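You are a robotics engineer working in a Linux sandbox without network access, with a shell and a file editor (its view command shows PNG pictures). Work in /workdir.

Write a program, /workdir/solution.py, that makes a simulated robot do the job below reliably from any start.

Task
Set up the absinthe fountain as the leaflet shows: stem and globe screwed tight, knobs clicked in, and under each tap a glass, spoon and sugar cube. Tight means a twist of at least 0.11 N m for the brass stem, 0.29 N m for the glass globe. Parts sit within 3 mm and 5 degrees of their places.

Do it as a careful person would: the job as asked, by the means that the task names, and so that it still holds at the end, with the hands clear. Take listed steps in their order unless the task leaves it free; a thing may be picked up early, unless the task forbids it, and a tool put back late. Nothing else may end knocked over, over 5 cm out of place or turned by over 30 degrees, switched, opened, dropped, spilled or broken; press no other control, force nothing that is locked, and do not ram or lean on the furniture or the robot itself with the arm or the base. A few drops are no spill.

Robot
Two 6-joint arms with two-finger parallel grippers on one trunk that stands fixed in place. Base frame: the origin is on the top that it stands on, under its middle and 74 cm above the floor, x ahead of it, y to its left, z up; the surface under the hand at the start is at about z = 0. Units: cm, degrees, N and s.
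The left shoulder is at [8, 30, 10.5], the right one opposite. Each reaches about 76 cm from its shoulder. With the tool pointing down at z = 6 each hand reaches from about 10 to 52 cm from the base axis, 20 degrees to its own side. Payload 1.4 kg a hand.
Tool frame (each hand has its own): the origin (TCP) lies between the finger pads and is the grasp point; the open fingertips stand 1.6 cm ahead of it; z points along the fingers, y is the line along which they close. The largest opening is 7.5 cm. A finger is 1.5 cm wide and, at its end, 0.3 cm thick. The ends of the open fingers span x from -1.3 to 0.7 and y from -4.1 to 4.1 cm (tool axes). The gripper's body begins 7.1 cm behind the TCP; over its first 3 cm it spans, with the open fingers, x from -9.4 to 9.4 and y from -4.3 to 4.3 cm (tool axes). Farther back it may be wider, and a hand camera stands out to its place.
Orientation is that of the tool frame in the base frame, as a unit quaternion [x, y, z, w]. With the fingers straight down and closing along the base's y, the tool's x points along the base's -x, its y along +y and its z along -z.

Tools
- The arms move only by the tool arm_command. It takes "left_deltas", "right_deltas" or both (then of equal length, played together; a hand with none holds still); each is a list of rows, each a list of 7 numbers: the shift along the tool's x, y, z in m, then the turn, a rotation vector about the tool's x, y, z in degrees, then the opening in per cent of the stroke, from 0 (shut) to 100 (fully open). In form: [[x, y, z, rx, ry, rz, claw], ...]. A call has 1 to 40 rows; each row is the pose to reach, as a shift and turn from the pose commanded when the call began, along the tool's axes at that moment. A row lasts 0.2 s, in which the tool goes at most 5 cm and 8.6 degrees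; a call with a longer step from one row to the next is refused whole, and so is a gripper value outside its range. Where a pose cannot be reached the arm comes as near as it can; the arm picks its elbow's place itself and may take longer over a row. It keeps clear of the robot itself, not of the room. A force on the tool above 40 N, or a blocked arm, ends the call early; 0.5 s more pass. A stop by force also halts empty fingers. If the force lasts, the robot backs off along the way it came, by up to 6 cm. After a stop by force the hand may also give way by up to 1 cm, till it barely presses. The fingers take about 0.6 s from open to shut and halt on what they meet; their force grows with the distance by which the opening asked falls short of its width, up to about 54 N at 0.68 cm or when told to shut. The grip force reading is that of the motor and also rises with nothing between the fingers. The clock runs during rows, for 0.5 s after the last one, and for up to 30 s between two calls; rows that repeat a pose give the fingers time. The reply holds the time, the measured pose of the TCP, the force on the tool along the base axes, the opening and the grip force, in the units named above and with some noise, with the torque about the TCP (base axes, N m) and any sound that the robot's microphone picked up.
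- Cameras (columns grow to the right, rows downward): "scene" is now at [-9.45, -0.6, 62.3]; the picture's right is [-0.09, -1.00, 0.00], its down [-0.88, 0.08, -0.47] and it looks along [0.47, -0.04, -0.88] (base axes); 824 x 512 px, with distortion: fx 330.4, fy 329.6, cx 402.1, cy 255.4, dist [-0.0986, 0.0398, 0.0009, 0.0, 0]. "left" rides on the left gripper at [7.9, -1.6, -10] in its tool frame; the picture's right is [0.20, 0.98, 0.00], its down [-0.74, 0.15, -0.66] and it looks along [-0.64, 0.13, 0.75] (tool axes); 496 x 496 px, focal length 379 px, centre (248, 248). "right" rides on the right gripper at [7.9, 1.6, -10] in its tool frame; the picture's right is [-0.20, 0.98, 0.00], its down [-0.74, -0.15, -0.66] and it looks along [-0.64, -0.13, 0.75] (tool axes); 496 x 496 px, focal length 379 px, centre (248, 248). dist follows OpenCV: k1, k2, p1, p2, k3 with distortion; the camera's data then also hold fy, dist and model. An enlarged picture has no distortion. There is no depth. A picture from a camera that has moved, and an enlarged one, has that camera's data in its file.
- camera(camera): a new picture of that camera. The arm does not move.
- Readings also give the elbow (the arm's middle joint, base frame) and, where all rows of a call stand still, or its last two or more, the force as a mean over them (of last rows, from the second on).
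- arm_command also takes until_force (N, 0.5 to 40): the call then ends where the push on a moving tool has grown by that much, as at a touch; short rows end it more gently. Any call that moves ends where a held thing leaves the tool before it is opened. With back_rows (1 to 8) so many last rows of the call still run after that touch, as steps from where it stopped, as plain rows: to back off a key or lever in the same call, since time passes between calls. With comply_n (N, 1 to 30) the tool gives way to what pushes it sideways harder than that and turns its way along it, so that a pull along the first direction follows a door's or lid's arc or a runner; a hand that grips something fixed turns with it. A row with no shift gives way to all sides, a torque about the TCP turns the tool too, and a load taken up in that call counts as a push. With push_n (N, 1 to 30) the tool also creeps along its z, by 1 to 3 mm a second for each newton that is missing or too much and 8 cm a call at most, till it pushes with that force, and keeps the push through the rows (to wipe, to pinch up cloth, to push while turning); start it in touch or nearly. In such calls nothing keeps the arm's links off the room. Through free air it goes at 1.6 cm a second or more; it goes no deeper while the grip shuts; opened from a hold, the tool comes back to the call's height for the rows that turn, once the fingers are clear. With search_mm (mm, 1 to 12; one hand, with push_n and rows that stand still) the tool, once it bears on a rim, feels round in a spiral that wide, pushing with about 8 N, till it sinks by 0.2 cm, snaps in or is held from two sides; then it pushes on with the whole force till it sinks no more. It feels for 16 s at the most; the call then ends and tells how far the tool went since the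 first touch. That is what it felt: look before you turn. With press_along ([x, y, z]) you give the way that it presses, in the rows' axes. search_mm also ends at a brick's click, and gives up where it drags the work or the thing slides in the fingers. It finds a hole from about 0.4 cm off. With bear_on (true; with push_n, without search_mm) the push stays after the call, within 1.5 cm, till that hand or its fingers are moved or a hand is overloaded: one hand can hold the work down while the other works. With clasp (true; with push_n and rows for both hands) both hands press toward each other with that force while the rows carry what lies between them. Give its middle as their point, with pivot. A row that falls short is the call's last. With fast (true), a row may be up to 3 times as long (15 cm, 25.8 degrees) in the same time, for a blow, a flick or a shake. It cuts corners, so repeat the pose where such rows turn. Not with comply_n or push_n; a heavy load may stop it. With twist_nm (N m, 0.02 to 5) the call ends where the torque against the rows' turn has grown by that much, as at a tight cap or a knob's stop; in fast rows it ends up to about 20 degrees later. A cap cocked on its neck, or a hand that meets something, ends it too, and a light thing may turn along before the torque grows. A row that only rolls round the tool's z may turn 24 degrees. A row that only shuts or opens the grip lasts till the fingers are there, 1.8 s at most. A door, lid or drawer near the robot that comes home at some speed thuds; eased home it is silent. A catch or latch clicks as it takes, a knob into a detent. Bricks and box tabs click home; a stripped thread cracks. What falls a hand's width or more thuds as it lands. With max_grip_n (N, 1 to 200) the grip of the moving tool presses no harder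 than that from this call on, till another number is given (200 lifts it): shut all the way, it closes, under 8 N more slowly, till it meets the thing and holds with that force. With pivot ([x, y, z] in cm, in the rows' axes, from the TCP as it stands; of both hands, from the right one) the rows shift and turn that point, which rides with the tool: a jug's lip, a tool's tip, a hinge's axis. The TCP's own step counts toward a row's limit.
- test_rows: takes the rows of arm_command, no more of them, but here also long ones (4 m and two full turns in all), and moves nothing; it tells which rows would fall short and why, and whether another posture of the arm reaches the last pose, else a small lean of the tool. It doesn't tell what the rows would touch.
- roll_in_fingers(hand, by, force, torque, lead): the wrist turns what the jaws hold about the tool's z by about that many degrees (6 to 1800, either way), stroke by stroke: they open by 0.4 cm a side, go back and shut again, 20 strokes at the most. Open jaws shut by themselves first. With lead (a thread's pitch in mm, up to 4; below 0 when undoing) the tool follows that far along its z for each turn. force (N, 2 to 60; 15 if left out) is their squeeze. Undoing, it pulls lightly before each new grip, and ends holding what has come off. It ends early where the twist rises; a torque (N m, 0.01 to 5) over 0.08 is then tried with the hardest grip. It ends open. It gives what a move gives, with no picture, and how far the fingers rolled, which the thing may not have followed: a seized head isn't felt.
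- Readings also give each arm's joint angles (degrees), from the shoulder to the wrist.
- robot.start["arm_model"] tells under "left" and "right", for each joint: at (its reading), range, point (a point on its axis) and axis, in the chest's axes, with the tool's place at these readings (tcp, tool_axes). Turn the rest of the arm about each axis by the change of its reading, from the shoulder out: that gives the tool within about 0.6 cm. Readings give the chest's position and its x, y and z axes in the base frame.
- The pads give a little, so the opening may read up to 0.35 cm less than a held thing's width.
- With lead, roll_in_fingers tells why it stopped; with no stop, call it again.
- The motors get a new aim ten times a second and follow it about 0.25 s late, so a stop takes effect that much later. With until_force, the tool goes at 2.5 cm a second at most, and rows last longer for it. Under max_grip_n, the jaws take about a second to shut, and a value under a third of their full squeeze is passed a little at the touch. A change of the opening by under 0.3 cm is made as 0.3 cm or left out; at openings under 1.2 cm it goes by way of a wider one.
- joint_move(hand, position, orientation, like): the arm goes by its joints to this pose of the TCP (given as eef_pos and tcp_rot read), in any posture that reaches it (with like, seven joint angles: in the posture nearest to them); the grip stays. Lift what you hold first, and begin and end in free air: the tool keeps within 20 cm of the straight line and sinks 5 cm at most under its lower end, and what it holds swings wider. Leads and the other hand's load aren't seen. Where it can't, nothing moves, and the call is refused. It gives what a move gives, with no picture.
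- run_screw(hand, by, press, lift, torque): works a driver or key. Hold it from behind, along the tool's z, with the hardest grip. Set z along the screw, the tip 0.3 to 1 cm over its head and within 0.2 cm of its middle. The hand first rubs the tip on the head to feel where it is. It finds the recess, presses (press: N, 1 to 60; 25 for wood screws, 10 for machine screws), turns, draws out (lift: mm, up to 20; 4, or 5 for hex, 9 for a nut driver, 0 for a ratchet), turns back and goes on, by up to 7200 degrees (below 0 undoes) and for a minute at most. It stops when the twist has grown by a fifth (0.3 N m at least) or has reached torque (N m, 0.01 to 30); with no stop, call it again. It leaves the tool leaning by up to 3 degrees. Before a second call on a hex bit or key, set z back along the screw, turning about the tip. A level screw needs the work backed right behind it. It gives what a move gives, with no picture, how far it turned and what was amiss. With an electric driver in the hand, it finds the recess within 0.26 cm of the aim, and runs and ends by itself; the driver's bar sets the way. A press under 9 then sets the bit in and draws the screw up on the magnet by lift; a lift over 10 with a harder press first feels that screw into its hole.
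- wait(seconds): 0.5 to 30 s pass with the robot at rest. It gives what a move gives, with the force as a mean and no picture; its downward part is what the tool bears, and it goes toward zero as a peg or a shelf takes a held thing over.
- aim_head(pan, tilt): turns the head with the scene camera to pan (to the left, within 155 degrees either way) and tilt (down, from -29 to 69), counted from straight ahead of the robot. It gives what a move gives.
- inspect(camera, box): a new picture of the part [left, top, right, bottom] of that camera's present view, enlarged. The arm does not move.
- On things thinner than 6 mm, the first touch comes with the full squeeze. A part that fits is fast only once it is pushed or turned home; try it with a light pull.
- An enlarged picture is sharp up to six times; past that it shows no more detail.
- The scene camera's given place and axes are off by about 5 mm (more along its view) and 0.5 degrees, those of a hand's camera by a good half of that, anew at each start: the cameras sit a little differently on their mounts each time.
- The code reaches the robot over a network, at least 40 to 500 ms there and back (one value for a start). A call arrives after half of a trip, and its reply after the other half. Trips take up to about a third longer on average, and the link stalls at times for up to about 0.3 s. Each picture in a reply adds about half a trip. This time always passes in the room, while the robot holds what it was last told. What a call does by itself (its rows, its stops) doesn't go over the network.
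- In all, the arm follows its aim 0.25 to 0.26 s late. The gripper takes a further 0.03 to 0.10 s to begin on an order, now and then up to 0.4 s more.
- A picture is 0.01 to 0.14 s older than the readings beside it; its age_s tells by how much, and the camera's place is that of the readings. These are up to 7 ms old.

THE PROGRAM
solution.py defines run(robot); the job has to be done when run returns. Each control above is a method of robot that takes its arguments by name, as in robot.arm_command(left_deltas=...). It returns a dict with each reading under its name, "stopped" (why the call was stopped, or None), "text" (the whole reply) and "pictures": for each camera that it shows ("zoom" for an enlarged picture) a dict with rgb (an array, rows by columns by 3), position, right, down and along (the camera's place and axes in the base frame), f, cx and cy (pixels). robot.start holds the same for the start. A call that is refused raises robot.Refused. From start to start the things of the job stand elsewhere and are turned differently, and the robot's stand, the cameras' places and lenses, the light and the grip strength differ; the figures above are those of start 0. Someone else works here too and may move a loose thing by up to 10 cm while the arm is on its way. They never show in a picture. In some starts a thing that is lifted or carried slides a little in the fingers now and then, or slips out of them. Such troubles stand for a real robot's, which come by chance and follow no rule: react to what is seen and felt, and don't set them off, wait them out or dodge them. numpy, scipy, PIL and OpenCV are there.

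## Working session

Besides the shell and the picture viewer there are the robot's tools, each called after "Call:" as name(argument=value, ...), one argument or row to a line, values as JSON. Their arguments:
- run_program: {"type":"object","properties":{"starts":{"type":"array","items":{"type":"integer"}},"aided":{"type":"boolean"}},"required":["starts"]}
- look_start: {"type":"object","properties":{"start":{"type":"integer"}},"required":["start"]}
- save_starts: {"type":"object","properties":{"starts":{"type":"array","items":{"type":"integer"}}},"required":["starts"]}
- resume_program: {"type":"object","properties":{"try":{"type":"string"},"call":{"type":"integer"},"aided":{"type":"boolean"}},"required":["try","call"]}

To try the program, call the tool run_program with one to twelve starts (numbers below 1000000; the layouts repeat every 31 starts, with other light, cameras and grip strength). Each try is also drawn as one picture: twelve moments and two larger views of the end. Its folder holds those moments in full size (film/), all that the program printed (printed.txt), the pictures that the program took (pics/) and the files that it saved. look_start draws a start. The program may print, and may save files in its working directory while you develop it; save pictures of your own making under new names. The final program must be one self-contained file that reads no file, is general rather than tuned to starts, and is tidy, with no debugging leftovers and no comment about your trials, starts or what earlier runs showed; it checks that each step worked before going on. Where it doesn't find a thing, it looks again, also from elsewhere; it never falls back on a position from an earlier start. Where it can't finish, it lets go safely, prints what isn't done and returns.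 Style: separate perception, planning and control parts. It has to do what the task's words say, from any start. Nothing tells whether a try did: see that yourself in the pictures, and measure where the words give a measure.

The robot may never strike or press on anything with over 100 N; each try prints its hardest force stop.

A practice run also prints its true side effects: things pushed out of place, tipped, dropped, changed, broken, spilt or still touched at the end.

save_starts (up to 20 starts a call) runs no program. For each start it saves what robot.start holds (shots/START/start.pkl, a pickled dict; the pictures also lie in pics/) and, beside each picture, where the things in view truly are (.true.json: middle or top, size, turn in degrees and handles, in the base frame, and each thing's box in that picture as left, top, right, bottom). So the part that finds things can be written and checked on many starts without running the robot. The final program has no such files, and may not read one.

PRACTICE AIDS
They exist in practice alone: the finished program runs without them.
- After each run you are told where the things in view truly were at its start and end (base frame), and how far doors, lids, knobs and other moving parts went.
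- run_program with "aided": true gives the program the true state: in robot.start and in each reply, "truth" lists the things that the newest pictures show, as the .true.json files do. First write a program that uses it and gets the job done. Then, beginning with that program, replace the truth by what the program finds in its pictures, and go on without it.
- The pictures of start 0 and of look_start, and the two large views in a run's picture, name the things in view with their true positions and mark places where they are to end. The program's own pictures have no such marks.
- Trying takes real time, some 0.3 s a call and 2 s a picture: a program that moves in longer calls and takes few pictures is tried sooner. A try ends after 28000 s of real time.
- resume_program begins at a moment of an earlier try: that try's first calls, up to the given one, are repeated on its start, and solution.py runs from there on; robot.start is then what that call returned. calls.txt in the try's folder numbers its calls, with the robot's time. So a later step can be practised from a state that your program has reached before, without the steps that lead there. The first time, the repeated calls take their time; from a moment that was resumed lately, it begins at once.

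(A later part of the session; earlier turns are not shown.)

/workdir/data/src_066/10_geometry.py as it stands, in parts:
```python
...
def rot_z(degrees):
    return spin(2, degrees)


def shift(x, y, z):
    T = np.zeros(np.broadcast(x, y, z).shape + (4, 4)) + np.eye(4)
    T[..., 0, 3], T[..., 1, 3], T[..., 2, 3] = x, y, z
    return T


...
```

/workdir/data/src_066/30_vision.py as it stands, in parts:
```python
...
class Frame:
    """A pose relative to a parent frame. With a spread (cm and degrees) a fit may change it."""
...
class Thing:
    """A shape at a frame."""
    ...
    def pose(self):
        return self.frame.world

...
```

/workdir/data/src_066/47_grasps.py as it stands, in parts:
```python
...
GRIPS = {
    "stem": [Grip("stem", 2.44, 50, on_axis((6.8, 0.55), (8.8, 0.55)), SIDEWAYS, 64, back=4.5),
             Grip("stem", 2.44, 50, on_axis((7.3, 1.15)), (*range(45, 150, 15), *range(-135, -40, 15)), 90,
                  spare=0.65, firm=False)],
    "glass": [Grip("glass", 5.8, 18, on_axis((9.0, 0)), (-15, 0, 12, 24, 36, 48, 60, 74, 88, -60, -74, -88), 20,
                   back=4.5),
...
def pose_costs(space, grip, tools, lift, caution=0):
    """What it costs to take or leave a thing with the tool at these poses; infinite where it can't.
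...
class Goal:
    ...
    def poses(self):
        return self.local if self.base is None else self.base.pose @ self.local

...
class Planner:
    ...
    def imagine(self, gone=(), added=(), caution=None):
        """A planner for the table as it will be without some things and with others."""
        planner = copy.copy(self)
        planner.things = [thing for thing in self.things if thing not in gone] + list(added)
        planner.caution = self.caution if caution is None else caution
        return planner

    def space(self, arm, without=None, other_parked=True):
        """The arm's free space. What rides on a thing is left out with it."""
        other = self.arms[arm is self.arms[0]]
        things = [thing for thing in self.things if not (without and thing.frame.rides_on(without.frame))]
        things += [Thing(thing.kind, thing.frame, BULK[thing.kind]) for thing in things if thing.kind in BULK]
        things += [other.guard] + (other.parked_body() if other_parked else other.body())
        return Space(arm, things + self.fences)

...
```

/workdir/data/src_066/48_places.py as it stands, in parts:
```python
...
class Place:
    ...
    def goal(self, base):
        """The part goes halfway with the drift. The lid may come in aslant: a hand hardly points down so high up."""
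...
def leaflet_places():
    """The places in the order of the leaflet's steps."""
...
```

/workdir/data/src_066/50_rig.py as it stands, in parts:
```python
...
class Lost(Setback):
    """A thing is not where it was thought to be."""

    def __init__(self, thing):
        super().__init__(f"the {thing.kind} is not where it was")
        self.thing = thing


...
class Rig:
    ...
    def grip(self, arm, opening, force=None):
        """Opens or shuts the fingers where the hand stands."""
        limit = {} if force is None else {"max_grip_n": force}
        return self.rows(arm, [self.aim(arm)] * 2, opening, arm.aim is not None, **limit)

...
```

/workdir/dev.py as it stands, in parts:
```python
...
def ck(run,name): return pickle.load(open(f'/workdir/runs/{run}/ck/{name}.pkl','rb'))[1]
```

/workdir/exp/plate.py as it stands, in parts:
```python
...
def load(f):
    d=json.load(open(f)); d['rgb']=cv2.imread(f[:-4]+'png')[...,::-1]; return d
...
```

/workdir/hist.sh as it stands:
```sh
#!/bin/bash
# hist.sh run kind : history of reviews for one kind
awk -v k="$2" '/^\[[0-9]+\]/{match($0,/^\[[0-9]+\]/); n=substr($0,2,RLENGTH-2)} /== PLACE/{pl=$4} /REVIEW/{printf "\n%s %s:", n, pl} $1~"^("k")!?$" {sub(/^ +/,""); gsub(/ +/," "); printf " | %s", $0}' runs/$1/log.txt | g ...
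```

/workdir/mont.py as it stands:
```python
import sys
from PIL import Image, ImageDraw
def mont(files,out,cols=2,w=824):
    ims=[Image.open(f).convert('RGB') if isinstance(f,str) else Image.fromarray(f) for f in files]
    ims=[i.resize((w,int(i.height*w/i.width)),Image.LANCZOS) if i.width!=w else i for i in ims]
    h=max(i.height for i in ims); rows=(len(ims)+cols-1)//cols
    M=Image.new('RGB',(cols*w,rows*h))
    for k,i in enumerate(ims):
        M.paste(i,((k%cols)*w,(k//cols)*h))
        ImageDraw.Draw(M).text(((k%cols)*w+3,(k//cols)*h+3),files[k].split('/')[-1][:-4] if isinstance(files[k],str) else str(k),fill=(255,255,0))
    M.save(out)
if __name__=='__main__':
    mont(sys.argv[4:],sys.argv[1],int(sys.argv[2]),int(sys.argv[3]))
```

```bash
cd /workdir && cat src/20_shapes.py | sed -n 95,411p
```

```text
        normals = np.column_stack([steps[:, 1], -steps[:, 0]])
        for i in range(1, len(profile) - 1) if ends else ():
            (radius, height), before, after = profile[i], normals[i - 1], normals[i]
            convex = before[0] * after[1] - before[1] * after[0] > 0
            sharp = before @ after < math.cos(math.radians(50))
            angle = np.linspace(0, 2 * np.pi, max(12, int(6.3 * radius / self.spacing)), False)
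            out = np.column_stack([np.cos(angle), np.sin(angle), 0 * angle])
            turned = [v @ at[:3, :3].T for v in (np.cross(UP, out), before[0] * out + before[1] * UP,
                                                 after[0] * out + after[1] * UP)]
            if convex or sharp:
                self._add_edges(apply(at, radius * out + height * UP), *turned, tint,
                                convex + 2 * sharp)
        for (r0, z0), (r1, z1) in zip(profile, profile[1:]) if filled else ():
            if z1 > z0 + 0.05:
                self.solid(apply(at, rod([0, 0, z0], [0, 0, z1], max(r0, 0.01), max(r1, 0.01), 12)), tint == "clear")
        return self

    def plate(self, outline, low, high, tint):
        """A flat piece with a counter-clockwise outline, or a slot with a clockwise one."""
        ring = np.column_stack([outline, np.zeros(len(outline))])
        sides = np.cross(unit(np.roll(ring, -1, 0) - ring), UP)
        for a, b, side, before in zip(ring, np.roll(ring, -1, 0), sides, np.roll(sides, 1, 0)):
            self._add_line(a + high * UP, b + high * UP, side, UP, tint, 3)
            self._add_line(a + low * UP, b + low * UP, side, -UP, tint, 3)
            self._add_line(a + low * UP, a + high * UP, side, before, tint, 3)
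        return self

    def block(self, points, tint):
        """The convex body round the points."""
        hull = ConvexHull(points)
        for i, (corners, others) in enumerate(zip(hull.simplices, hull.neighbors)):
            for k, j in enumerate(others):
                first, second = hull.equations[i, :3], hull.equations[j, :3]
                if j > i and first @ second < 0.9999:
                    a, b = hull.points[np.delete(corners, k)]
                    self._add_line(a, b, first, second, tint, 1 + 2 * (first @ second < 0.6))
        return self.solid(points)

    def loft(self, sections, tint):
        """A body through counter-clockwise cross sections, given from its root to its free end."""
        sections = np.array(sections, float)
        for low, high in zip(sections, sections[1:]):
            across = np.roll(low + high, -1, 0) - (low + high)
            sides = unit(np.cross(across, high - low + np.roll(high - low, -1, 0)))
            for a, b, side, before in zip(low, high, sides, np.roll(sides, 1, 0)):
                self._add_line(a, b, side, before, tint, 1)
            self.solid(np.vstack([low, high]))
        for a, b, side in zip(high, np.roll(high, -1, 0), sides):
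            self._add_line(a, b, side, UP, tint, 1)
        return self

    def corners(self):
        return np.vstack([solid.corners for solid in self.solids])

    def bounds(self):
        return np.array([self.corners.min(0), self.corners.max(0)])

    def skin(self):
        """Points spread thinly through the shape."""
        points = np.vstack([self.corners] + [(s.corners[:, None] * k + s.corners * (1 - k)).reshape(-1, 3)
                                             for s in self.solids for k in (0.25, 0.5)])
        cell = max(0.8, min(self.bounds[1] - self.bounds[0]) / 4)
        return points[np.unique(np.round(points / cell), axis=0, return_index=True)[1]]

    def distance(self, points):
        """From points to the shape; never more than the true distance, and below zero inside."""
        return np.min([(points @ s.bevelled[:3] + s.bevelled[3]).max(-1) for s in self.solids], 0)

    def outline(self, eye):
        """Edges as seen from the eye: points, tangents, outward ways, tints, and which are rims."""
        e = self.edges
        sight = eye - e[:, :3]
        first, second = (sight * e[:, 6:9]).sum(1) > 0, (sight * e[:, 9:12]).sum(1) > 0
        rim = (first != second) & (e[:, 13] % 2 == 1)
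        keep = rim | (first & second & (e[:, 13] >= 2))
        e = e[keep]
        rows = [np.column_stack([e[:, :6], e[:, 6:9] + e[:, 9:12], e[:, 12], rim[keep]])]
        for profile, at, tint in self.lathes:
            x, y, z = apply(inverse(at), eye)
            for a, b in zip(profile, profile[1:]):
                count = round(norm(b - a) / self.spacing)
                nr, nz = unit([b[1] - a[1], a[0] - b[0]])
                if not count or nr < 0.05:
                    continue
                cosine = (a[0] - nz / nr * (z - a[1])) / max(math.hypot(x, y), 1e-6)
                for side in (1, -1) if abs(cosine) < 1 else ():
                    angle = math.atan2(y, x) + side * math.acos(cosine)
                    plane = np.array([[math.cos(angle), math.sin(angle), 0], UP]) @ at[:3, :3].T
                    row = np.empty((count, 11))
                    share = (np.arange(count)[:, None] + 0.5) / count
                    row[:, :3] = (a + share * (b - a)) @ plane + at[:3, 3]
                    row[:, 3:] = [*(unit(b - a) @ plane), *(np.array([nr, nz]) @ plane), tint, 1]
                    rows.append(row)
        return np.vstack(rows)


def mirrored(half):
    """Counter-clockwise outline from its right half, given from the bottom up."""
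    return half + [(-x, y) for x, y in reversed(half)]


def rounded_box(x, y, z, radius):
    inner = box_corners(*[(a + radius, b - radius) for a, b in (x, y, z)])
    return (inner[:, None] + radius * COMPASS).reshape(-1, 3)


SLAB_TOP, BOSS_TOP, STUD_TOP = 2.12, 4.0, 5.1  # heights on the base
RING_X = 9.8                                   # rings, from the base's middle
STEM_COLLAR, STEM_TOP = 12.25, 16.3
HUB_HEIGHT, SOCKET_X, SOCKET_TOP = 3.0, 7.5, 2.4
KNOB_PIN, KNOB_HEIGHT = 1.4, 3.6
GLASS_HEIGHT, GLOBE_HEIGHT, LID_PLUG = 10.05, 11.2, 0.7
SPOON_THICKNESS, CUBE_SIZE = 0.2, 1.6
REST_HEIGHT, DISH_FLOOR = 1.6, 0.4


def base_shape():
    top = SLAB_TOP
    shape = Shape(0.2).block(rounded_box((-14, 14), (-5.75, 5.75), (0.3, top), 0.2), "white")
    shape.lathe([(0, top), (3.58, top), (3.58, 2.4), (1.82, 3.18), (1.6, BOSS_TOP), (0, BOSS_TOP)], "brass")
    shape.lathe([(0.35, BOSS_TOP), (0.35, STUD_TOP), (0, STUD_TOP)], "brass")
    for x in (-RING_X, RING_X):
        shape.lathe([(2.9, top), (3.2, top), (3.2, 2.5), (2.9, 2.5), (2.9, top), (3.2, top)], "brass",
                    shift(x, 0, 0), filled=False)
    return shape


def stem_shape():
    return Shape().lathe([(0, 0), (1.58, 0), (1.49, 1.35), (0.89, 2.25), (1.22, 5.1), (1.21, 9.5),
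                          (0.88, 11.05), (1.47, 11.77), (1.47, STEM_COLLAR), (0.58, STEM_COLLAR),
                          (0.58, 15.1), (0.36, 15.25), (0.36, STEM_TOP), (0, STEM_TOP)], "brass")


def crossarm_shape():
    shape = Shape().lathe([(0, 0), (1.64, 0), (1.64, HUB_HEIGHT), (0.61, HUB_HEIGHT), (0.61, 2.5)], "brass")
    for turn in (rot_z(0), rot_z(180)):
        shape.lathe([(0, 0.2), (0.55, 0.2), (0.99, 0.6), (0.99, SOCKET_TOP), (0.46, SOCKET_TOP),
                     (0.46, 2)], "brass", turn @ shift(SOCKET_X, 0, 0))
        tube = turn @ shift(0, 0, 1.2) @ rot_y(90)
        shape.lathe([(0.48, 1.6), (0.48, SOCKET_X - 1)], "brass", tube, ends=False)
        shape.lathe([(0.28, SOCKET_X + 1), (0.28, 9.5)], "brass", tube, ends=False)
        shape.lathe([(0, 0.25), (0.28, 0.25), (0.28, 0.9)], "brass", turn @ shift(RING_X, 0, 0))
    return shape


def knob_shape():
    shape = Shape(0.06)
    shape.lathe([(0, 0), (0.28, 0), (0.38, 0.17), (0.38, KNOB_PIN), (0.78, KNOB_PIN), (0.78, 1.8),
                 (0.7, 1.8)], "brass")
    return shape.lathe([(0.7, 1.8), (0.87, 2.15), (0.86, 3.3), (0.65, 3.55), (0, KNOB_HEIGHT)], "green")


def glass_shape():
    return Shape().lathe([(0, 0), (2.48, 0), (2.48, 0.3), (0.76, 0.92), (0.72, 2.5), (1.18, 3.3),
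                          (1.87, 4.1), (2.1, 5.5), (2.5, 7.8), (2.9, GLASS_HEIGHT),
                          (0, GLASS_HEIGHT)], "green")


def globe_shape():
    shape = Shape().lathe([(0, 0), (2.1, 0), (1.84, 1.6), (1.5, 1.6)], "brass")
    shape.lathe([(1.84, 1.6), (3.1, 2.2), (3.9, 2.9), (4.34, 3.6), (4.77, 5.4), (4.71, 6.3), (4.16, 7.9),
                 (3.53, 8.53), (2.75, 9.07), (2.54, 9.35), (2.54, 9.7)], "clear")
    return shape.lathe([(2.5, 9.7), (2.66, 9.7), (2.66, GLOBE_HEIGHT), (0, GLOBE_HEIGHT)], "brass")


def lid_shape():
    return Shape(0.1).lathe([(0, 0), (2.22, 0), (2.22, LID_PLUG), (2.8, LID_PLUG), (2.8, 1.0),
                             (1.7, 1.7), (0.5, 2.1), (0.78, 2.55), (0.75, 3.5), (0.54, 3.8), (0, 3.8)],
                            "brass")


def spoon_shape():
    """The origin is under the middle of the slots; the tip points along y."""
    handle = [(0.3, -8.92), (0.54, -8.6), (0.4, -4.0)]
    blade = [(0.4, -4.0), (1.7, -3.1), (1.78, -2.7), (1.52, 2.4), (1.35, 2.8), (0.15, 4.17)]
    shape = Shape(0.1).plate(mirrored(handle + blade[1:]), 0, SPOON_THICKNESS, "steel")
    for x, y in itertools.product((-0.9, 0, 0.9), (-1.8, -0.1, 1.6)):
        slot = [(x - 0.13, y - 0.6), (x - 0.13, y + 0.6), (x + 0.13, y + 0.6), (x + 0.13, y - 0.6)]
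        shape.plate(slot, SPOON_THICKNESS - 0.01, SPOON_THICKNESS, "none")
    for half in (handle, blade):
        shape.solid([(x, y, z) for x, y in mirrored(half) for z in (0, SPOON_THICKNESS)])
    return shape


def cube_shape():
    return Shape(0.08).block(box_corners((-0.78, 0.78), (-0.78, 0.78), (0.02, 1.58)), "sugar")


def rest_shape():
    shape = Shape(0.15).block(box_corners((-3.4, 3.4), (-0.5, 0.5), (0, 0.8)), "wood")
    for x in (-3.9, 3.9):
        shape.block(box_corners((x - 0.5, x + 0.5), (-4.8, 4.8), (0, REST_HEIGHT)), "wood")
    return shape


def dish_shape():
    half = [(4.3, -3.35), (4.75, -3.2), (4.95, -2.7), (4.95, 2.7), (4.75, 3.2), (4.3, 3.35)]
    shape = Shape(0.15).plate(mirrored(half), 0.1, 0.7, "dark")
    shape.solid([(x, y, z) for x, y in mirrored(half) for z in (0.1, DISH_FLOOR)])
    for side in (1, -1):
        shape.solid(box_corners((-4.3, 4.3), (2.9 * side, 3.35 * side), (0.1, 0.7)))
        shape.solid(box_corners((4.5 * side, 4.95 * side), (-2.7, 2.7), (0.1, 0.7)))
    return shape


def leaflet_shape():
    """The board faces toward -x; the origin is under the middle of its lower edge."""
    shape = Shape(0.5).block([(x, y, z) for x, z in ((0, 0.2), (0.2, 0.1), (12.4, 26.5), (12.6, 26.4))
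                              for y in (-21, 21)], "white")
    return shape.solid([(x, y, z) for x, z in ((1, 0), (19.3, 0), (13, 26)) for y in (-20.8, 20.8)])


def pick_block_shape():
    """Only its top stands out from the table."""
    shape = Shape(0.25).plate(mirrored([(10, -2.25), (10, 2.25)]), 2.5, 2.6, "wood")
    return shape.solid(box_corners((-10, 10), (-2.25, 2.25), (2.5, 2.6)))


SHAPES = {"base": base_shape(), "stem": stem_shape(), "crossarm": crossarm_shape(),
          "knob": knob_shape(), "glass": glass_shape(), "globe": globe_shape(), "lid": lid_shape(),
          "spoon": spoon_shape(), "cube": cube_shape(), "rest": rest_shape(), "dish": dish_shape(),
          "block": Shape(0.15).block(box_corners((-5, 5), (-1.8, 1.8), (0, 2)), "wood"),
          "stand": Shape(0.3).block(box_corners((-13.5, 13.5), (-3.5, 3.5), (0, 3.2)), "dark"),
          "leaflet": leaflet_shape(), "pick block": pick_block_shape()}

# What is kept clear of round things that are larger than their outlines.
BULK = {"pick block": Shape().solid(box_corners((-10.3, 10.3), (-2.5, 2.5), (0, 2.6)))
        .solid(box_corners((-9, 9), (-1.2, 1.2), (2.6, 13.2)))}

PARTS = {"stem": 1, "glass": 2, "spoon": 2, "cube": 2, "crossarm": 1, "knob": 2, "globe": 1, "lid": 1}

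# The turns about its axis that leave each thing looking the same; round things go by ten degrees.
TURNS = {kind: rot_z(np.arange(0, 360, {"stem": 10, "glass": 10, "knob": 10, "globe": 10, "lid": 10, "cube": 90,
                                        "spoon": 360, "leaflet": 360}.get(kind, 180))) for kind in SHAPES}


def resting_poses(shape, leans):
    """Poses in which a shape lies on the table, on the faces of its hull nearest to these leans."""
    planes, poses = ConvexHull(shape.corners).equations, []
    for degrees in leans:
        down = -rot_y(degrees)[2, :3]
        down = planes[(planes[:, :3] @ down).argmax(), :3]
        pose = rot_y(math.degrees(math.atan2(math.hypot(*down[:2]), -down[2])))
        middle = apply(pose, shape.bounds.mean(0))
        poses.append(shift(-middle[0], -middle[1], -apply(pose, shape.corners)[:, 2].min()) @ pose)
    return poses


# How each thing may lie on the table; the first way is the usual one.
RESTS = {kind: [np.eye(4)] for kind in SHAPES} | {kind: resting_poses(SHAPES[kind], leans) for kind, leans in {
    "stem": (90, 0), "knob": (90,), "glass": (0, 90), "globe": (0, 60, 85, 120)}.items()}
ON_REST = shift(0, 0, REST_HEIGHT)
RESTS["spoon"].insert(0, ON_REST)

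# The heights at which things lie on other things.
FLOORS = {"base": SLAB_TOP, "dish": DISH_FLOOR}

# How a spoon can lie on other things with its handle free.
PERCHES = {"glass": rot_z(range(0, 360, 20)) @ shift(0, 0, GLASS_HEIGHT),
           "rest": [rot_z(yaw) @ shift(x, 1, 0) @ ON_REST for yaw in (90, 270) for x in (-2.9, 0, 2.9)]}

# Cross sections of a finger in the tool frame: z, the two limits of x, and the two limits of y
# counted from the gripping face.
FINGER = np.array([[-6.5, 0.78, -9.4, 0.6, 2.7], [-5, 0.78, -6.7, 0.42, 2.3], [-3, 0.79, -4.41, 0.19, 1.47],
                   [-1.5, 0.8, -3.08, 0.1, 0.8], [0, 0.76, -1.72, 0.01, 0.53], [1, 0.76, -0.85, 0, 0.34],
                   [1.6, 0.7, -0.35, 0.01, 0.28]])
OPENING = 7.5


@functools.cache
def fingers_shape(width):
    shape = Shape(0.1)
    for side in (1, -1):
        shape.loft([[(x, side * (width / 2 + y), z) for x, y in ((a, c), (a, d), (b, d), (b, c))][::side]
                    for z, a, b, c, d in FINGER[1:]], "dark")
    return shape


@functools.cache
def finger_balls(width):
    """Balls (x, y, z, radius) that fill both fingers."""
    balls = []
    for z in (1.45, 1.0, 0.5, -0.1, -0.9, -1.8, -2.9, -4.1, -5.2, -6.3):
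        front, back, inner, outer = (np.interp(z, FINGER[:, 0], FINGER[:, i]) for i in range(1, 5))
        radius = (outer - inner) / 2
        for x in np.linspace(front - radius, back + radius, int((front - back) / (3.2 * radius)) + 1):
            balls += [(x, side * (width / 2 + inner + radius), z, radius) for side in (1, -1)]
    return np.array(balls)


def hand_balls(side):
    """Balls that fill the gripper's body, its motor and its camera."""
    body = [(x, y, -7.8, 1.8) for x in (-8.2, -5.6, -3, -0.4) for y in (-4, -1.4, 1.4, 4)]
    motor = [(-4.4, 0, z, 3.6) for z in (-11.5, -14.5, -17.5, -20)] + [(-8.3, 0, -10.2, 2)]
    stalk = [(x, -0.15 * side * (x + 2), -12.3, 1.1) for x in (0.5, 2.8, 5.1)]
    return np.array(body + motor + stalk + [(8.7, -1.75 * side, -11.3, 2.5)])


PALM = Shape().solid(box_corners((-9.4, 0.9), (-5, 5), (-9, -6.2))).solid(rod((-4.4, 0, -9), (-4.4, 0, -20), 3.2))


def lens_mount_shape(side):
    shape = Shape().solid(rod((-1.6, 0, -12.5), (7, -1.5 * side, -12), 0.7))
    return shape.solid(rod((8.7, -1.75 * side, -13.2), (8.7, -1.75 * side, -9.8), 2))


# The links of an arm as rods in their own frames: link, one end, the other end, radius.
LINKS = [(1, (0, 0, 0), (0, 0, 26.4), 4.1), (2, (-6, 0, 3), (-6, 0, 24.5), 3.9),
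         (2, (0, -1.7, 0), (0, 1.7, 0), 4.4), (2, (-6, -1.7, 1.5), (-6, 1.7, 1.5), 4.2),
         (3, (0, 0, 0), (0, 0, 7.4), 4.3), (3, (-4.5, 0, 6.6), (-8, 0, 7), 4.1)]
# The robot keeps its hands out of this space round an arm's foot.
GUARD = (Shape().solid(rounded_box((-7, 5), (-11.2, 11.2), (-13, -3.5), 1))
         .solid(rod((0, 0, -5), (0, 0, 5), 6, sides=16)))
PEDESTAL = Shape().solid(rod((0, 0, -10.5), (0, 0, 4), 5.5))
```

```bash
cd /workdir && for r in runs/0[4-6]*; do n=$(grep -h "SETBACK.*not where it was" $r/log.txt 2>/dev/null | head -3 | sed 's/SETBACK the //; s/ is not where it was//' | tr '\n' ' '); echo "$(basename $r): $n"; done | grep -v ": $" ; cat > exp/s3.py <<'E'
from dev import *
import json
for s in range(31):
    fs=glob.glob(f'shots/{s}/**/*scene*.true.json',recursive=True)
    if not fs: print(s,'none'); continue
    d=json.load(open(fs[0])); d=d if isinstance(d,list) else d.get('things',d)
    for t in d:
        if t['name']=='marble base': print(s,t['centre'],t['yaw'],end=' | ')
E
./py exp/s3.py
```

```text
042_start1: [178] glass 
042_start2: [191] glass [240] glass 
042_start4: [345] cube [392] cube 
046_start6: [376] cube [403] cube 
047_start11: [453] knob 
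047_start6: [302] cube 
049_start10: [250] glass 
049_start12: [622] globe 
049_start6: [63] base 
050_start14: [459] crossarm 
051_start0: [72] stem 
051_start1: [67] stem 
051_start2: [64] stem 
051_start5: [70] stem 
051_start8: [72] stem 
051_start9: [63] stem 
052_start0: [67] stem [271] glass [356] glass 
052_start1: [69] stem [232] glass [309] glass 
052_start2: [63] stem [213] glass [283] glass 
052_start5: [49] base [81] stem [310] glass 
054_start19: [571] globe 
054_start21: [631] globe [667] globe 
056_start23: [47] base 
056_start25: [64] stem 
056_start26: [62] stem [412] cube 
058_start25: [195] glass 
058_start26: [659] globe [672] globe 
058_start55: [407] cube 
059_start28: [580] globe 
059_start29: [657] globe 
059_start30: [747] globe 
060_start93: [471] spoon 
060_start94: [60] stem 
060_start96: [394] crossarm 
061_start100: [430] base 
061_start101: [345] spoon 
061_start104: [373] spoon [429] spoon [500] spoon 
061_start99: [65] stem [618] globe 
062_start101: [687] knob [779] knob [1579] knob 
066_start105: [202] glass 
066_start106: [44] base 
066_start132: [475] crossarm [630] globe 
0 [24.1, -12.0, 2.6] 123.0 | 1 [24.0, -1.8, 2.6] 86.0 | 2 [31.5, 11.7, 2.6] -94.0 | 3 [32.7, -6.1, 2.6] -89.0 | 4 [20.1, -7.5, 2.6] 108.0 | 5 [31.8, 24.4, 2.6] -94.0 | 6 [29.9, 18.0, 2.6] -94.0 | 7 [32.6, -18.8, 2.6] -90.0 | 8 [32.7, 11.1, 2.6] -89.0 | 9 [15.4, 2.3, 2.6] -88.0 | 10 [32.1, 2.1, 2.6] -85.0 | 11 [23.2, -50.1, 2.6] 0.0 | 12 [22.7, -4.4, 2.6] 177.0 | 13 [18.7, 21.2, 2.6] -92.0 | 14 [33.5, 4.1, 2.6] -91.0 | 15 [31.8, -10.1, 2.6] -90.0 | 16 none
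17 none
18 none
19 none
20 none
21 none
22 none
23 none
24 none
25 none
26 none
27 none
28 none
29 none
30 none
```

```bash
cd /workdir && cat > exp/s4.py <<'E'
from dev import *
import copy
J=ck('066_start106','0470')
P0=J.planner
def feasible(x,y,yaw,caution):
    base=Thing('base',Frame(shift(x,y,0)@rot_z(yaw)))
    P=copy.copy(P0); P.things=[base]; P.fences=[]; P.caution=caution
    places=leaflet_places(); bad=''
    for pl in places:
        if pl.kind in('crossarm','knob','globe','lid','stem','glass'):
            g=pl.goal(base); grip=GRIPS[pl.kind][0]; ok=False
            th=Thing(pl.kind,Frame(shift(0,0,-100)))
            keep=grip.poses[:,0]
            if pl.kind in('globe','knob','stem','glass'): pass
            for arm in P.arms:
                if np.isfinite(pose_costs(P.space(arm,th),grip,g.poses[::3 if len(g.poses)>10 else 1]@keep[:,None],g.lift,caution)).any(): ok=True;break
            if not ok: bad+={'crossarm':'X','knob':'k','globe':'G','lid':'L','stem':'S','glass':'g'}[pl.kind]
        if pl.kind not in('spoon','cube'): P=P.imagine(added=[Thing(pl.kind,Frame(base.pose@pl.pose))])
    return bad or '.'
for a in P0.arms: a.mishaps=[];a.snags=[];a.error=0*a.error;a.slack=np.eye(4)
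yaw=float(sys.argv[1])
ys=range(0,66,4)
print('    ',' '.join('%4d'%y for y in ys))
for x in range(10,50,3):
    print('%4d'%x,' '.join('%4s'%feasible(x,y,yaw,0)[:4] for y in ys),flush=True)
E
(time ./py exp/s4.py 90 > /tmp/m90.txt) 2>&1 | grep real & ./py exp/s4.py 0 > /tmp/m0.txt; wait; cat /tmp/m90.txt /tmp/m0.txt; ls shots | tr '\n' ' '
```

```text
real	0m43.350s
        0    4    8   12   16   20   24   28   32   36   40   44   48   52   56   60   64
  10    .    .    .    g    g    g  Sgk SgXL SgXk SgXk SgXk SgXG SgGL   kG    k    .    .
  13    .    .    .    .    .    g    g SgXL SXkL SXkL SgXk SgXG  gGL    k    k    .    .
  16    .    .    .    .    .    g    g   XL  XkL  XkL gXGL  SGL   GL    k    .    .    .
  19    .    .    .    .    .    .    .  XkL  XkL  XkL  XGL   GL    G    .    .    .    .
  22    .    .    .    .    .    .    .   XL  XkL   kL   GL   GL    .    .    .    .    .
  25    .    .    .    .    .    .    .    L    L    L   GL    .    .    .    .    .    .
  28    .    .    .    .    .    .    .    .    .    .    .    .    .    .    .    .    .
  31    .    .    .    .    .    .    .    .    .    .    .    .    .    .    .    .    .
  34    .    .    .    .    .    .    .    .    .    .    .    .    .    .    .    .    .
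  37    .    .    .    .    .    .    .    .    .    .    .    .    .    .    .    .    .
  40    .    .    .    .    .    .    .    .    .    .    .    .    .    .    .    .    .
  43    .    .    .    .    .    .    .    .    .    .    .    .    .    .    .    .    .
  46    .    .    .    .    .    .    .    .    .    .    .    .    .    .    .    .    .
  49    .    .    .    .    .    .    .    .    .    .    .    .    .    .    .    .    .
        0    4    8   12   16   20   24   28   32   36   40   44   48   52   56   60   64
  10   gk    g    g    .    .    .   Sg SgXk SgXk SgXk SXkG SXkG SkGL    G    .    .    .
  13    g    g    .    g    .    .    g SgXk SgXk SgXk SgXk SXkG  kGL    .    .    .    .
  16    g    .    .    .    .    .    g gXkL gXkL gXkL gXkG SkGL  kGL    .    .    .    .
  19    .    .    .    .    .    .    g  gXL  gXL  gXL gXGL  kGL   kG    .    .    .    .
  22    .    .    .    .    .    .    .  gXL  gXL   gL   GL  kGL    k    .    .    .    .
  25    .    .    .    .    .    .    .   gL   gL    L   GL    .    .    .    .    .    .
  28    .    .    .    .    .    .    .    .    .    .    .    .    .    .    .    .    .
  31    .    .    .    .    .    .    .    .    .    .    .    .    .    .    .    .    .
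  34    .    .    .    .    .    .    .    .    .    .    .    .    .    .    .    .    .
  37    .    .    .    .    .    .    .    .    .    .    .    .    .    .    .    .    .
  40    .    .    .    .    .    .    .    .    .    .    .    .    .    .    .    .    .
  43    .    .    .    .    .    .    .    .    .    .    .    .    .    .    .    .    .
  46    .    .    .    .    .    .    .    .    .    .    .    .    .    .    .    .    .
  49    .    .    .    .    .    .    .    .    .    .    .    .    .    .    .    .    .
0 1 10 11 12 13 14 15 2 3 4 5 6 7 8 9 
```

```bash
cd /workdir && grep -n "SETBACK\|== PLACE\|examine\|adjust\|swing" runs/066_start134/log.txt | cut -c1-140 | tail -32; ./hist.sh 066_start134 'cube|spoon' | tail -24
```

```text
1:[4] == PLACE stem cpu 1
244:[218] == PLACE glass cpu 85
311:[254] == PLACE glass cpu 95
394:[291] == PLACE spoon cpu 104
490:[331] == PLACE spoon cpu 113
560:[360] examine spoon
602:[368] == PLACE spoon cpu 127
694:[396] == PLACE cube cpu 135
794:[430] == PLACE cube cpu 145
933:[479] == PLACE crossarm cpu 160
1021:[528] == PLACE knob cpu 171
1120:[585] == PLACE knob cpu 188
1235:[651] examine cube
1245:[657] examine crossarm
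1267:[663] == PLACE crossarm cpu 216
1268:[663] swing crossarm[31.7  2.2 17.8]  
1334:[688] == PLACE globe cpu 224
1457:[804] examine spoon
1467:[811] examine cube
1490:[817] == PLACE spoon cpu 245
1576:[846] examine cube
1637:[854] examine knob
1660:[861] == PLACE cube cpu 266
1817:[896] == PLACE lid cpu 284
1911:[920] == PLACE None cpu 294
329 spoon: | spoon [-0.02 -0.13 0. ]0.1
331 spoon: | spoon [-0.04 -0.15 0. ]0.1
367 spoon: | spoon [0.06 0.05 0.01]0.1 | spoon! [-0.08 -0.18 0.01]0.1
368 spoon: | spoon [0.05 0.06 0.01]0.1 | spoon! [-0.01 -0.12 0.01]0.6
394 spoon: | spoon [0.02 0.08 0.01]0.1 | spoon [ 0.02 -0.05 0.02]0.2
396 spoon: | spoon [0.05 0.07 0.01]0.1 | spoon [ 0.04 -0.05 0.02]0.1
428 cube: | spoon [0.04 0.08 0.01]0.1 | spoon [ 0.02 -0.04 0.02]0.1 | cube [ 0.13 -0.04 0. ]0.3
430 cube: | spoon [0.04 0.06 0.01]0.1 | spoon [ 0.02 -0.07 0.02]0.1 | cube [ 0.13 -0.06 0. ]0.5
477 cube: | spoon [0.03 0.12 0. ]0.2 | spoon [ 0.02 -0.08 0.02]0.3 | cube [-0. 0.09 0.01]0.3 | cube [ 0.13 -0.07 0. ]0.8
479 cube: | spoon [0.04 0.06 0. ]0.2 | spoon [ 0.03 -0.07 0.02]0.1 | cube [0.01 0.06 0.01]1.1 | cube [ 0.13 -0.06 0. ]0.4
528 crossarm: | spoon [0.06 0.04 0. ]0.2 | spoon [ 0.05 -0.09 0.02]0.1 | cube [0.01 0.05 0.01]0.9 | cube [ 0.15 -0.09 0. ]0.5
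585 knob: | spoon [0.03 0.06 0.01]0.2 | spoon [ 0.02 -0.07 0.03]0.1 | cube [-0.02 0.07 0. ]0.3 | cube [ 0.12 -0.08 0.01]0.2
663 knob: | spoon [0.04 0.09 0.03]0.3 | spoon [ 0.06 -0.05 0.04]2.5 | cube [-0.04 0.07 0.01]1.4 | cube [ 0.07 -0.06 0.01]2.1
688 crossarm: | spoon [0.02 0.13 0.03]0.4 | spoon [ 0.04 -0.06 0.04]2.7 | cube [-0.03 0.1 0.01]1.4 | cube [ 0.09 -0.09 0.01]2.9
817 globe: | spoon [ 0.08 -0.07 0.03]0.3 | spoon! [ 0.06 -0.25 0.04]2.5 | cube [ 0.02 -0.08 0.01]2.4 | cube! [ 0.06 -0.26 0.01]2.3
853 spoon: | spoon [ 0.03 -0.16 0.03]1.1 | spoon [-0.02 -0.16 0.01]0.3 | cube [ 0.02 -0.1 0.01]2.7 | cube! [ 0.11 -0.17 0.01]0.8
861 spoon: | spoon [ 0.06 -0.14 0.04]0.4 | spoon [-0.03 -0.16 0.02]0.5 | cube [ 0.03 -0.14 0.01]2.1 | cube! [ 0.12 -0.18 0. ]1.0
894 cube: | spoon [ 0.07 -0.12 0.04]0.4 | spoon [-0.01 -0.2 0.02]0.2 | cube [ 0.03 -0.12 0.01]2.2 | cube [-0. -0.07 0. ]0.9
896 cube: | spoon [ 0.07 -0.12 0.04]0.4 | spoon [-0.01 -0.21 0.02]0.2 | cube [ 0.02 -0.12 0.01]2.2 | cube [ 0.01 -0.07 0. ]0.9
920 lid: | spoon [ 0.07 -0.11 0.04]0.4 | spoon [-0.01 -0.18 0.02]0.1 | cube [ 0.02 -0.11 0.01]1.8 | cube [-0.01 -0.12 0. ]0.8
922 None: | spoon [ 0.07 -0.1 0.04]0.4 | spoon [-0.01 -0.2 0.02]0.2 | cube [ 0.02 -0.09 0.01]1.9 | cube [ 0.02 -0.06 0. ]1.6
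```

```bash
cd /workdir && for s in 131 132 135 105; do echo == $s; grep "SETBACK\|examine\|adjust" runs/066_start$s/log.txt | cut -c1-140 | tr '\n' ';'; echo; tail -1 runs/066_start$s/calls.txt | cut -c1-80; done; cat exp/hj.py
```

```text
== 131
[565] examine crossarm;[706] examine cube;
755 1412.0 s inspect
== 132
[362] examine spoon;[369] SETBACK the spoon is not quite in its place;[475] SETBACK the crossarm is not where it was;[630] SETBACK the globe is not where it was;[720] examine crossarm;[861] examine spoon;[904] examine spoon;[912] examine spoon;
919 1958.5 s arm_command
== 135
[443] examine cube;[443] SETBACK the cube is not quite in its place;[470] examine cube;[470] SETBACK the cube is not quite in its place;[644] SETBACK a straight move is out of reach;[719] examine crossarm;[907] examine spoon;
914 1636.0 s arm_command
== 105
[202] SETBACK the glass is not where it was;[353] examine glass;[424] examine cube;[431] SETBACK the cube is not quite in its place;[458] examine cube;[612] examine crossarm;[766] examine glass;[810] examine glass;[819] examine glass;
826 1877.2 s arm_command

# ---- development harness ----
import pickle,os,time,sys,traceback,types
np.set_printoptions(precision=2,suppress=True,linewidth=200)
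KIND={'marble base':'base','brass stem':'stem','brass crossarm':'crossarm','green tap knob':'knob','absinthe glass':'glass','glass globe':'globe','brass lid':'lid','slotted spoon':'spoon','sugar cube':'cube'}
def log(*a,**k): print(f'[{SPY.n}]',*a,file=open('log.txt','a'),**k)
def say(*a): print(f'[{SPY.n}]',*a); log(*a)
class Spy:
    def __init__(s,robot): s.r=robot; s.start=robot.start; s.Refused=robot.Refused; s.n=0; s.truth=[]; s.last=robot.start; s.head=[]; s.base=None
    def __getattr__(s,name):
        if name.startswith('__'): raise AttributeError(name)
        def f(**k):
            s.n+=1; r=getattr(s.r,name)(**k); s.last=r
            if r.get('truth'):
                s.truth=r['truth']
                if k.get('camera')=='scene': s.head=r['truth']
                s.base=next((np.array(t['centre']) for t in s.truth if 'marble' in t['name']),s.base)
            if r.get('stopped'): log('stopped:',r['stopped'])
            x=[l for l in r.get('text','').split('\n') if l and not l.startswith(('left_','right_','left joints','right joints','stops so','chest','head','time','stopped'))]
            if x and name=='arm_command': log('NOTE',x)
            return r
        return f
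def draw(view,things,others=()):
    im=view.rgb.copy()
    for th in things:
        t=Trace(view,th,list(others)+list(things),300)
        if len(t):
            for p,r in zip(view.project(t.points())[0]-.5,t.rim): cv2.circle(im,(int(p[0]*16),int(p[1]*16)),11,(0,255,255) if r else (255,0,255),-1,cv2.LINE_AA,4)
    return im
_Fit=Fit; SPY=None; JOB=None; NSET=0
class Fit(_Fit):
    quiet=False
    def __init__(s,pairs,others=(),*a,**k):
        before={id(t):t.pose for _,t in pairs}; t0=time.process_time()
        super().__init__(pairs,others,*a,**k)
        if SPY is None or Fit.quiet or not pairs: return
        views=list({id(v):v for v,_ in pairs}.values()); os.makedirs('fits',exist_ok=True)
        if not os.path.exists(f'fits/{SPY.n:04d}.jpg'):
            ims=[draw(v,[t for w,t in pairs if w is v],s.others) for v in views[:3]]; h=max(i.shape[0] for i in ims)
            cv2.imwrite(f'fits/{SPY.n:04d}.jpg',np.hstack([np.pad(i,((0,h-i.shape[0]),(0,0),(0,0))) for i in ims])[...,::-1],[1,80])
        things=list({id(t):t for _,t in pairs}.values())
        log(f'   fit {time.process_time()-t0:.1f}s',*[f"{t.kind} {'/'.join('%.2f'%s.support(t,v) for v in views)} mv {gap(before[id(t)],t.pose)[0]:.2f},{gap(before[id(t)],t.pose)[1]:.1f};" for t in things],*[f'tool {to_twist(inverse(a.frame.expected)@a.frame.pose)*[1,1,1,57,57,57]}' for a in JOB.rig.arms if a.frame in s.frames])
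_agreement=agreement
def agreement(views,thing,others):
    r=_agreement(views,thing,others); log(f'      agree {thing.kind} {r[0]:.2f} seen {r[1]:.2f}'); return r
_revise=revise
def revise(views,thing,others,spread):
    p0=thing.pose; tr=truth_of(thing)
    if tr is not None and thing in others:
        os.makedirs('smp',exist_ok=True); keep=[(v.rgb,v._blurred,v._slopes) for v in views]
        for v in views: v.rgb,v._blurred,v._slopes=cv2.imencode('.jpg',v.rgb,[1,96,cv2.IMWRITE_JPEG_SAMPLING_FACTOR,cv2.IMWRITE_JPEG_SAMPLING_FACTOR_444])[1],{},{}
        class P(pickle.Pickler):
            def persistent_id(s,o): return next((k for k,v in SHAPES.items() if v is o),None) if isinstance(o,Shape) else None
        P(open(f'smp/{SPY.n:04d}_{others.index(thing):02d}_{thing.kind}.pkl','wb')).dump((views,thing,others,spread,tr,held(thing)))
        for v,k in zip(views,keep): v.rgb,v._blurred,v._slopes=k
    was,Fit.quiet=Fit.quiet,True; r=_revise(views,thing,others,spread); Fit.quiet=was; g=gap(p0,thing.pose)
    if held(thing) or g[0]>0 or r[0]<0.5: log(f'    revise {thing.kind} {r[0]:.2f} seen {r[1]:.2f}',f'MOVED {g[0]:.2f},{g[1]:.1f}' if g[0]>0 else '',f'est-true {thing.middle-tr}' if tr is not None else '',*[f'w {a.width}' for a in JOB.rig.arms if a.held is thing])
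    return r
def held(thing): return any(a.held is thing for a in JOB.rig.arms)
def truth_of(thing):
    c=[np.array(t['centre']) for t in SPY.truth+SPY.head if KIND.get(t['name'])==thing.kind and norm(t['centre']-thing.middle)<2.5]
    if not c or SPY.base is None: return None
    return c[0]+(JOB.base.position-SPY.base)*[1,1,0]
def wrap_method(cls,name,before=None,after=None):
    old=getattr(cls,name)
    def f(s,*a,**k):
        if before: before(s,*a,**k)
        r=old(s,*a,**k)
        if after: after(s,r,*a,**k)
        return r
    setattr(cls,name,f)
def brief(x):
    if isinstance(x,Thing): return f'{x.kind}{x.middle.round(1)}'
    if isinstance(x,Arm): return x.name
    if isinstance(x,Hold): return f'{x.arm.name} tilt {180-lean(x.grasp):.0f} at {x.grasp[:3,3].round(1)}'
    if isinstance(x,(int,float)): return f'{x:.2f}'
    if isinstance(x,Goal): return f'goal{x.pose[:3,3].round(1)}'
    return ''
for _n in 'measure abandon close_views calibrate reach take carry line_up lower pin_in feel_in let_go set_down swing click screw tighten park rise'.split():
    wrap_method(Hands,_n,lambda s,*a,_n=_n,**k: log(_n,*map(brief,a)))
def _ease(s,r,arm,q,*a,**k): log('      ease F',r.get(arm.name+'_mean force',r[arm.name+'_contact_force']),'M',r[arm.name+'_torque'],'tcp',arm.present()[:3,3],'yaw %.1f'%heading(arm.present()[:3,1]))
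wrap_method(Rig,'ease',None,_ease)
def _q(s,*a,**k): Fit.quiet=True
def _ex(s,r,thing,known,any_way): Fit.quiet=False; log(f'   cand {thing.kind} {r:.2f}',thing.middle.round(1))
wrap_method(Sight,'examine',_q,_ex)
def save(name):
    os.makedirs('ck',exist_ok=True); r=JOB.rig.robot; JOB.rig.robot=None; pickle.dump((SPY.n,JOB),open(f'ck/{name}.pkl','wb')); JOB.rig.robot=r
def _start(s,place): save(f'{SPY.n:04d}'); log('== PLACE',place and place.kind,f'cpu {time.process_time():.0f}')
wrap_method(Job,'find_all',_start)
wrap_method(Job,'look_again',lambda s: say('look again',s.scout.missing()),lambda s,r: say('still missing',s.scout.missing()))
def true_errors():
    b=[t for t in SPY.head if 'marble' in t['name']]
    if not b: return {}
    b=b[0]; yaw=b['yaw']+180*round(wrap(heading(JOB.base.pose[:3,0])-b['yaw'])/180); B=shift(*b['centre'][:2],0)@rot_z(yaw); out={}
    for p in JOB.places:
        want=apply(p.pose,SHAPES[p.kind].bounds.mean(0)*[0,1,1]); c=[(norm(apply(inverse(B),t['centre'])-want),i,t) for i,t in enumerate(SPY.head) if KIND.get(t['name'])==p.kind]
        if p.thing and c:
            t=min(c)[2]; out[p]=f"{(apply(inverse(B),t['centre'])-want).round(2)}"+(f"{wrap(t['yaw']-yaw,90):.1f}" if len(TURNS[p.kind])<5 else '')+f"t{t['tilt']:.0f}"
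    return out
def _rev(s,r,arm=None):
    tr=true_errors(); L=[]
    for p in s.places:
        if p.thing:
            c,P=p.carrier(s.base); m=SHAPES[p.kind].bounds.mean(0); d=apply(inverse(s.base.pose),apply(p.thing.pose,m))-apply(p.pose,m)
            L.append(f"{p.kind}{'' if p.done else '!'} {d.round(2)}{p.error(s.base)[1]:.1f}"+(f' TRUE {tr[p]}' if p in tr else ''))
    log('REVIEW',*L,sep='\n        ')
wrap_method(Job,'review',None,_rev)
wrap_method(Job,'examine',lambda s,p: say('examine',p.kind),lambda s,r,p: say('  ->',p.done,p.thing and np.round(p.error(s.base),2),true_errors().get(p)))
wrap_method(Hands,'shut_on',None,lambda s,r,t,h: log('   width',h.arm.width))
wrap_method(Job,'fill',None,lambda s,r,p: print(f'{p.kind}@{SPY.n}',end=' '))
def _rec(s,e,*a):
    global NSET; NSET+=1
    if NSET>9: raise RuntimeError('too many setbacks')
    tb=e.__traceback__; w=[]
    while tb: w+=[tb.tb_frame.f_code.co_name]*(tb.tb_frame.f_code.co_name!='f'); tb=tb.tb_next
    say('  ^ at','>'.join(w[1:])); log('SETBACK',e); save(f'{SPY.n:04d}x')
wrap_method(Job,'recover',_rec)
_m=types.ModuleType('sol'); sys.modules['sol']=_m
for _n,_v in list(globals().items()):
    if isinstance(_v,type) and _v.__module__==__name__: _v.__module__='sol'; setattr(_m,_v.__name__,_v)
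def run(robot):
    global SPY,JOB
    SPY=Spy(robot); t0=time.time()
    try:
        if robot.start['time_s']>0:
            SPY.n,JOB=pickle.load(open('/workdir/runs/'+open('/workdir/resume.txt').read().strip(),'rb')); JOB.rig.robot=SPY; JOB.rig._note(robot.start)
        else:
            JOB=Job(SPY); JOB.rig.park_both()
        JOB.run()
    except Exception as e:
        print('CRASH',''.join(traceback.format_exc().splitlines(True)[-7:])); log(traceback.format_exc()); save('crash')
    print(f'\nEND calls {SPY.n} real {time.time()-t0:.0f}s cpu {time.process_time():.0f}s sim {SPY.last.get("time_s")}')
_rows0=Rig.rows
def _rows(s,arm,postures,openings=None,touching=False,**k):
    free=arm.aim is None and not touching; q0=arm.q; r=_rows0(s,arm,postures,openings,touching,**k)
    if free:
        pickle.dump((SPY.n,arm.name,arm.held and arm.held.kind,arm.held and apply(arm.held.frame.pose,arm.held.shape.bounds.mean(0)),q0,np.array(postures),arm.q,r[arm.name+'_contact_force']),open('moves.pkl','ab'))
        off=arm.present()[:3,3]-arm.tool(postures[-1])[:3,3]
        if norm(off)>1: log('      OFF',off,'dq',(arm.q-postures[-1]).round(1),arm.held and arm.held.kind)
    return r
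Rig.rows=_rows
```

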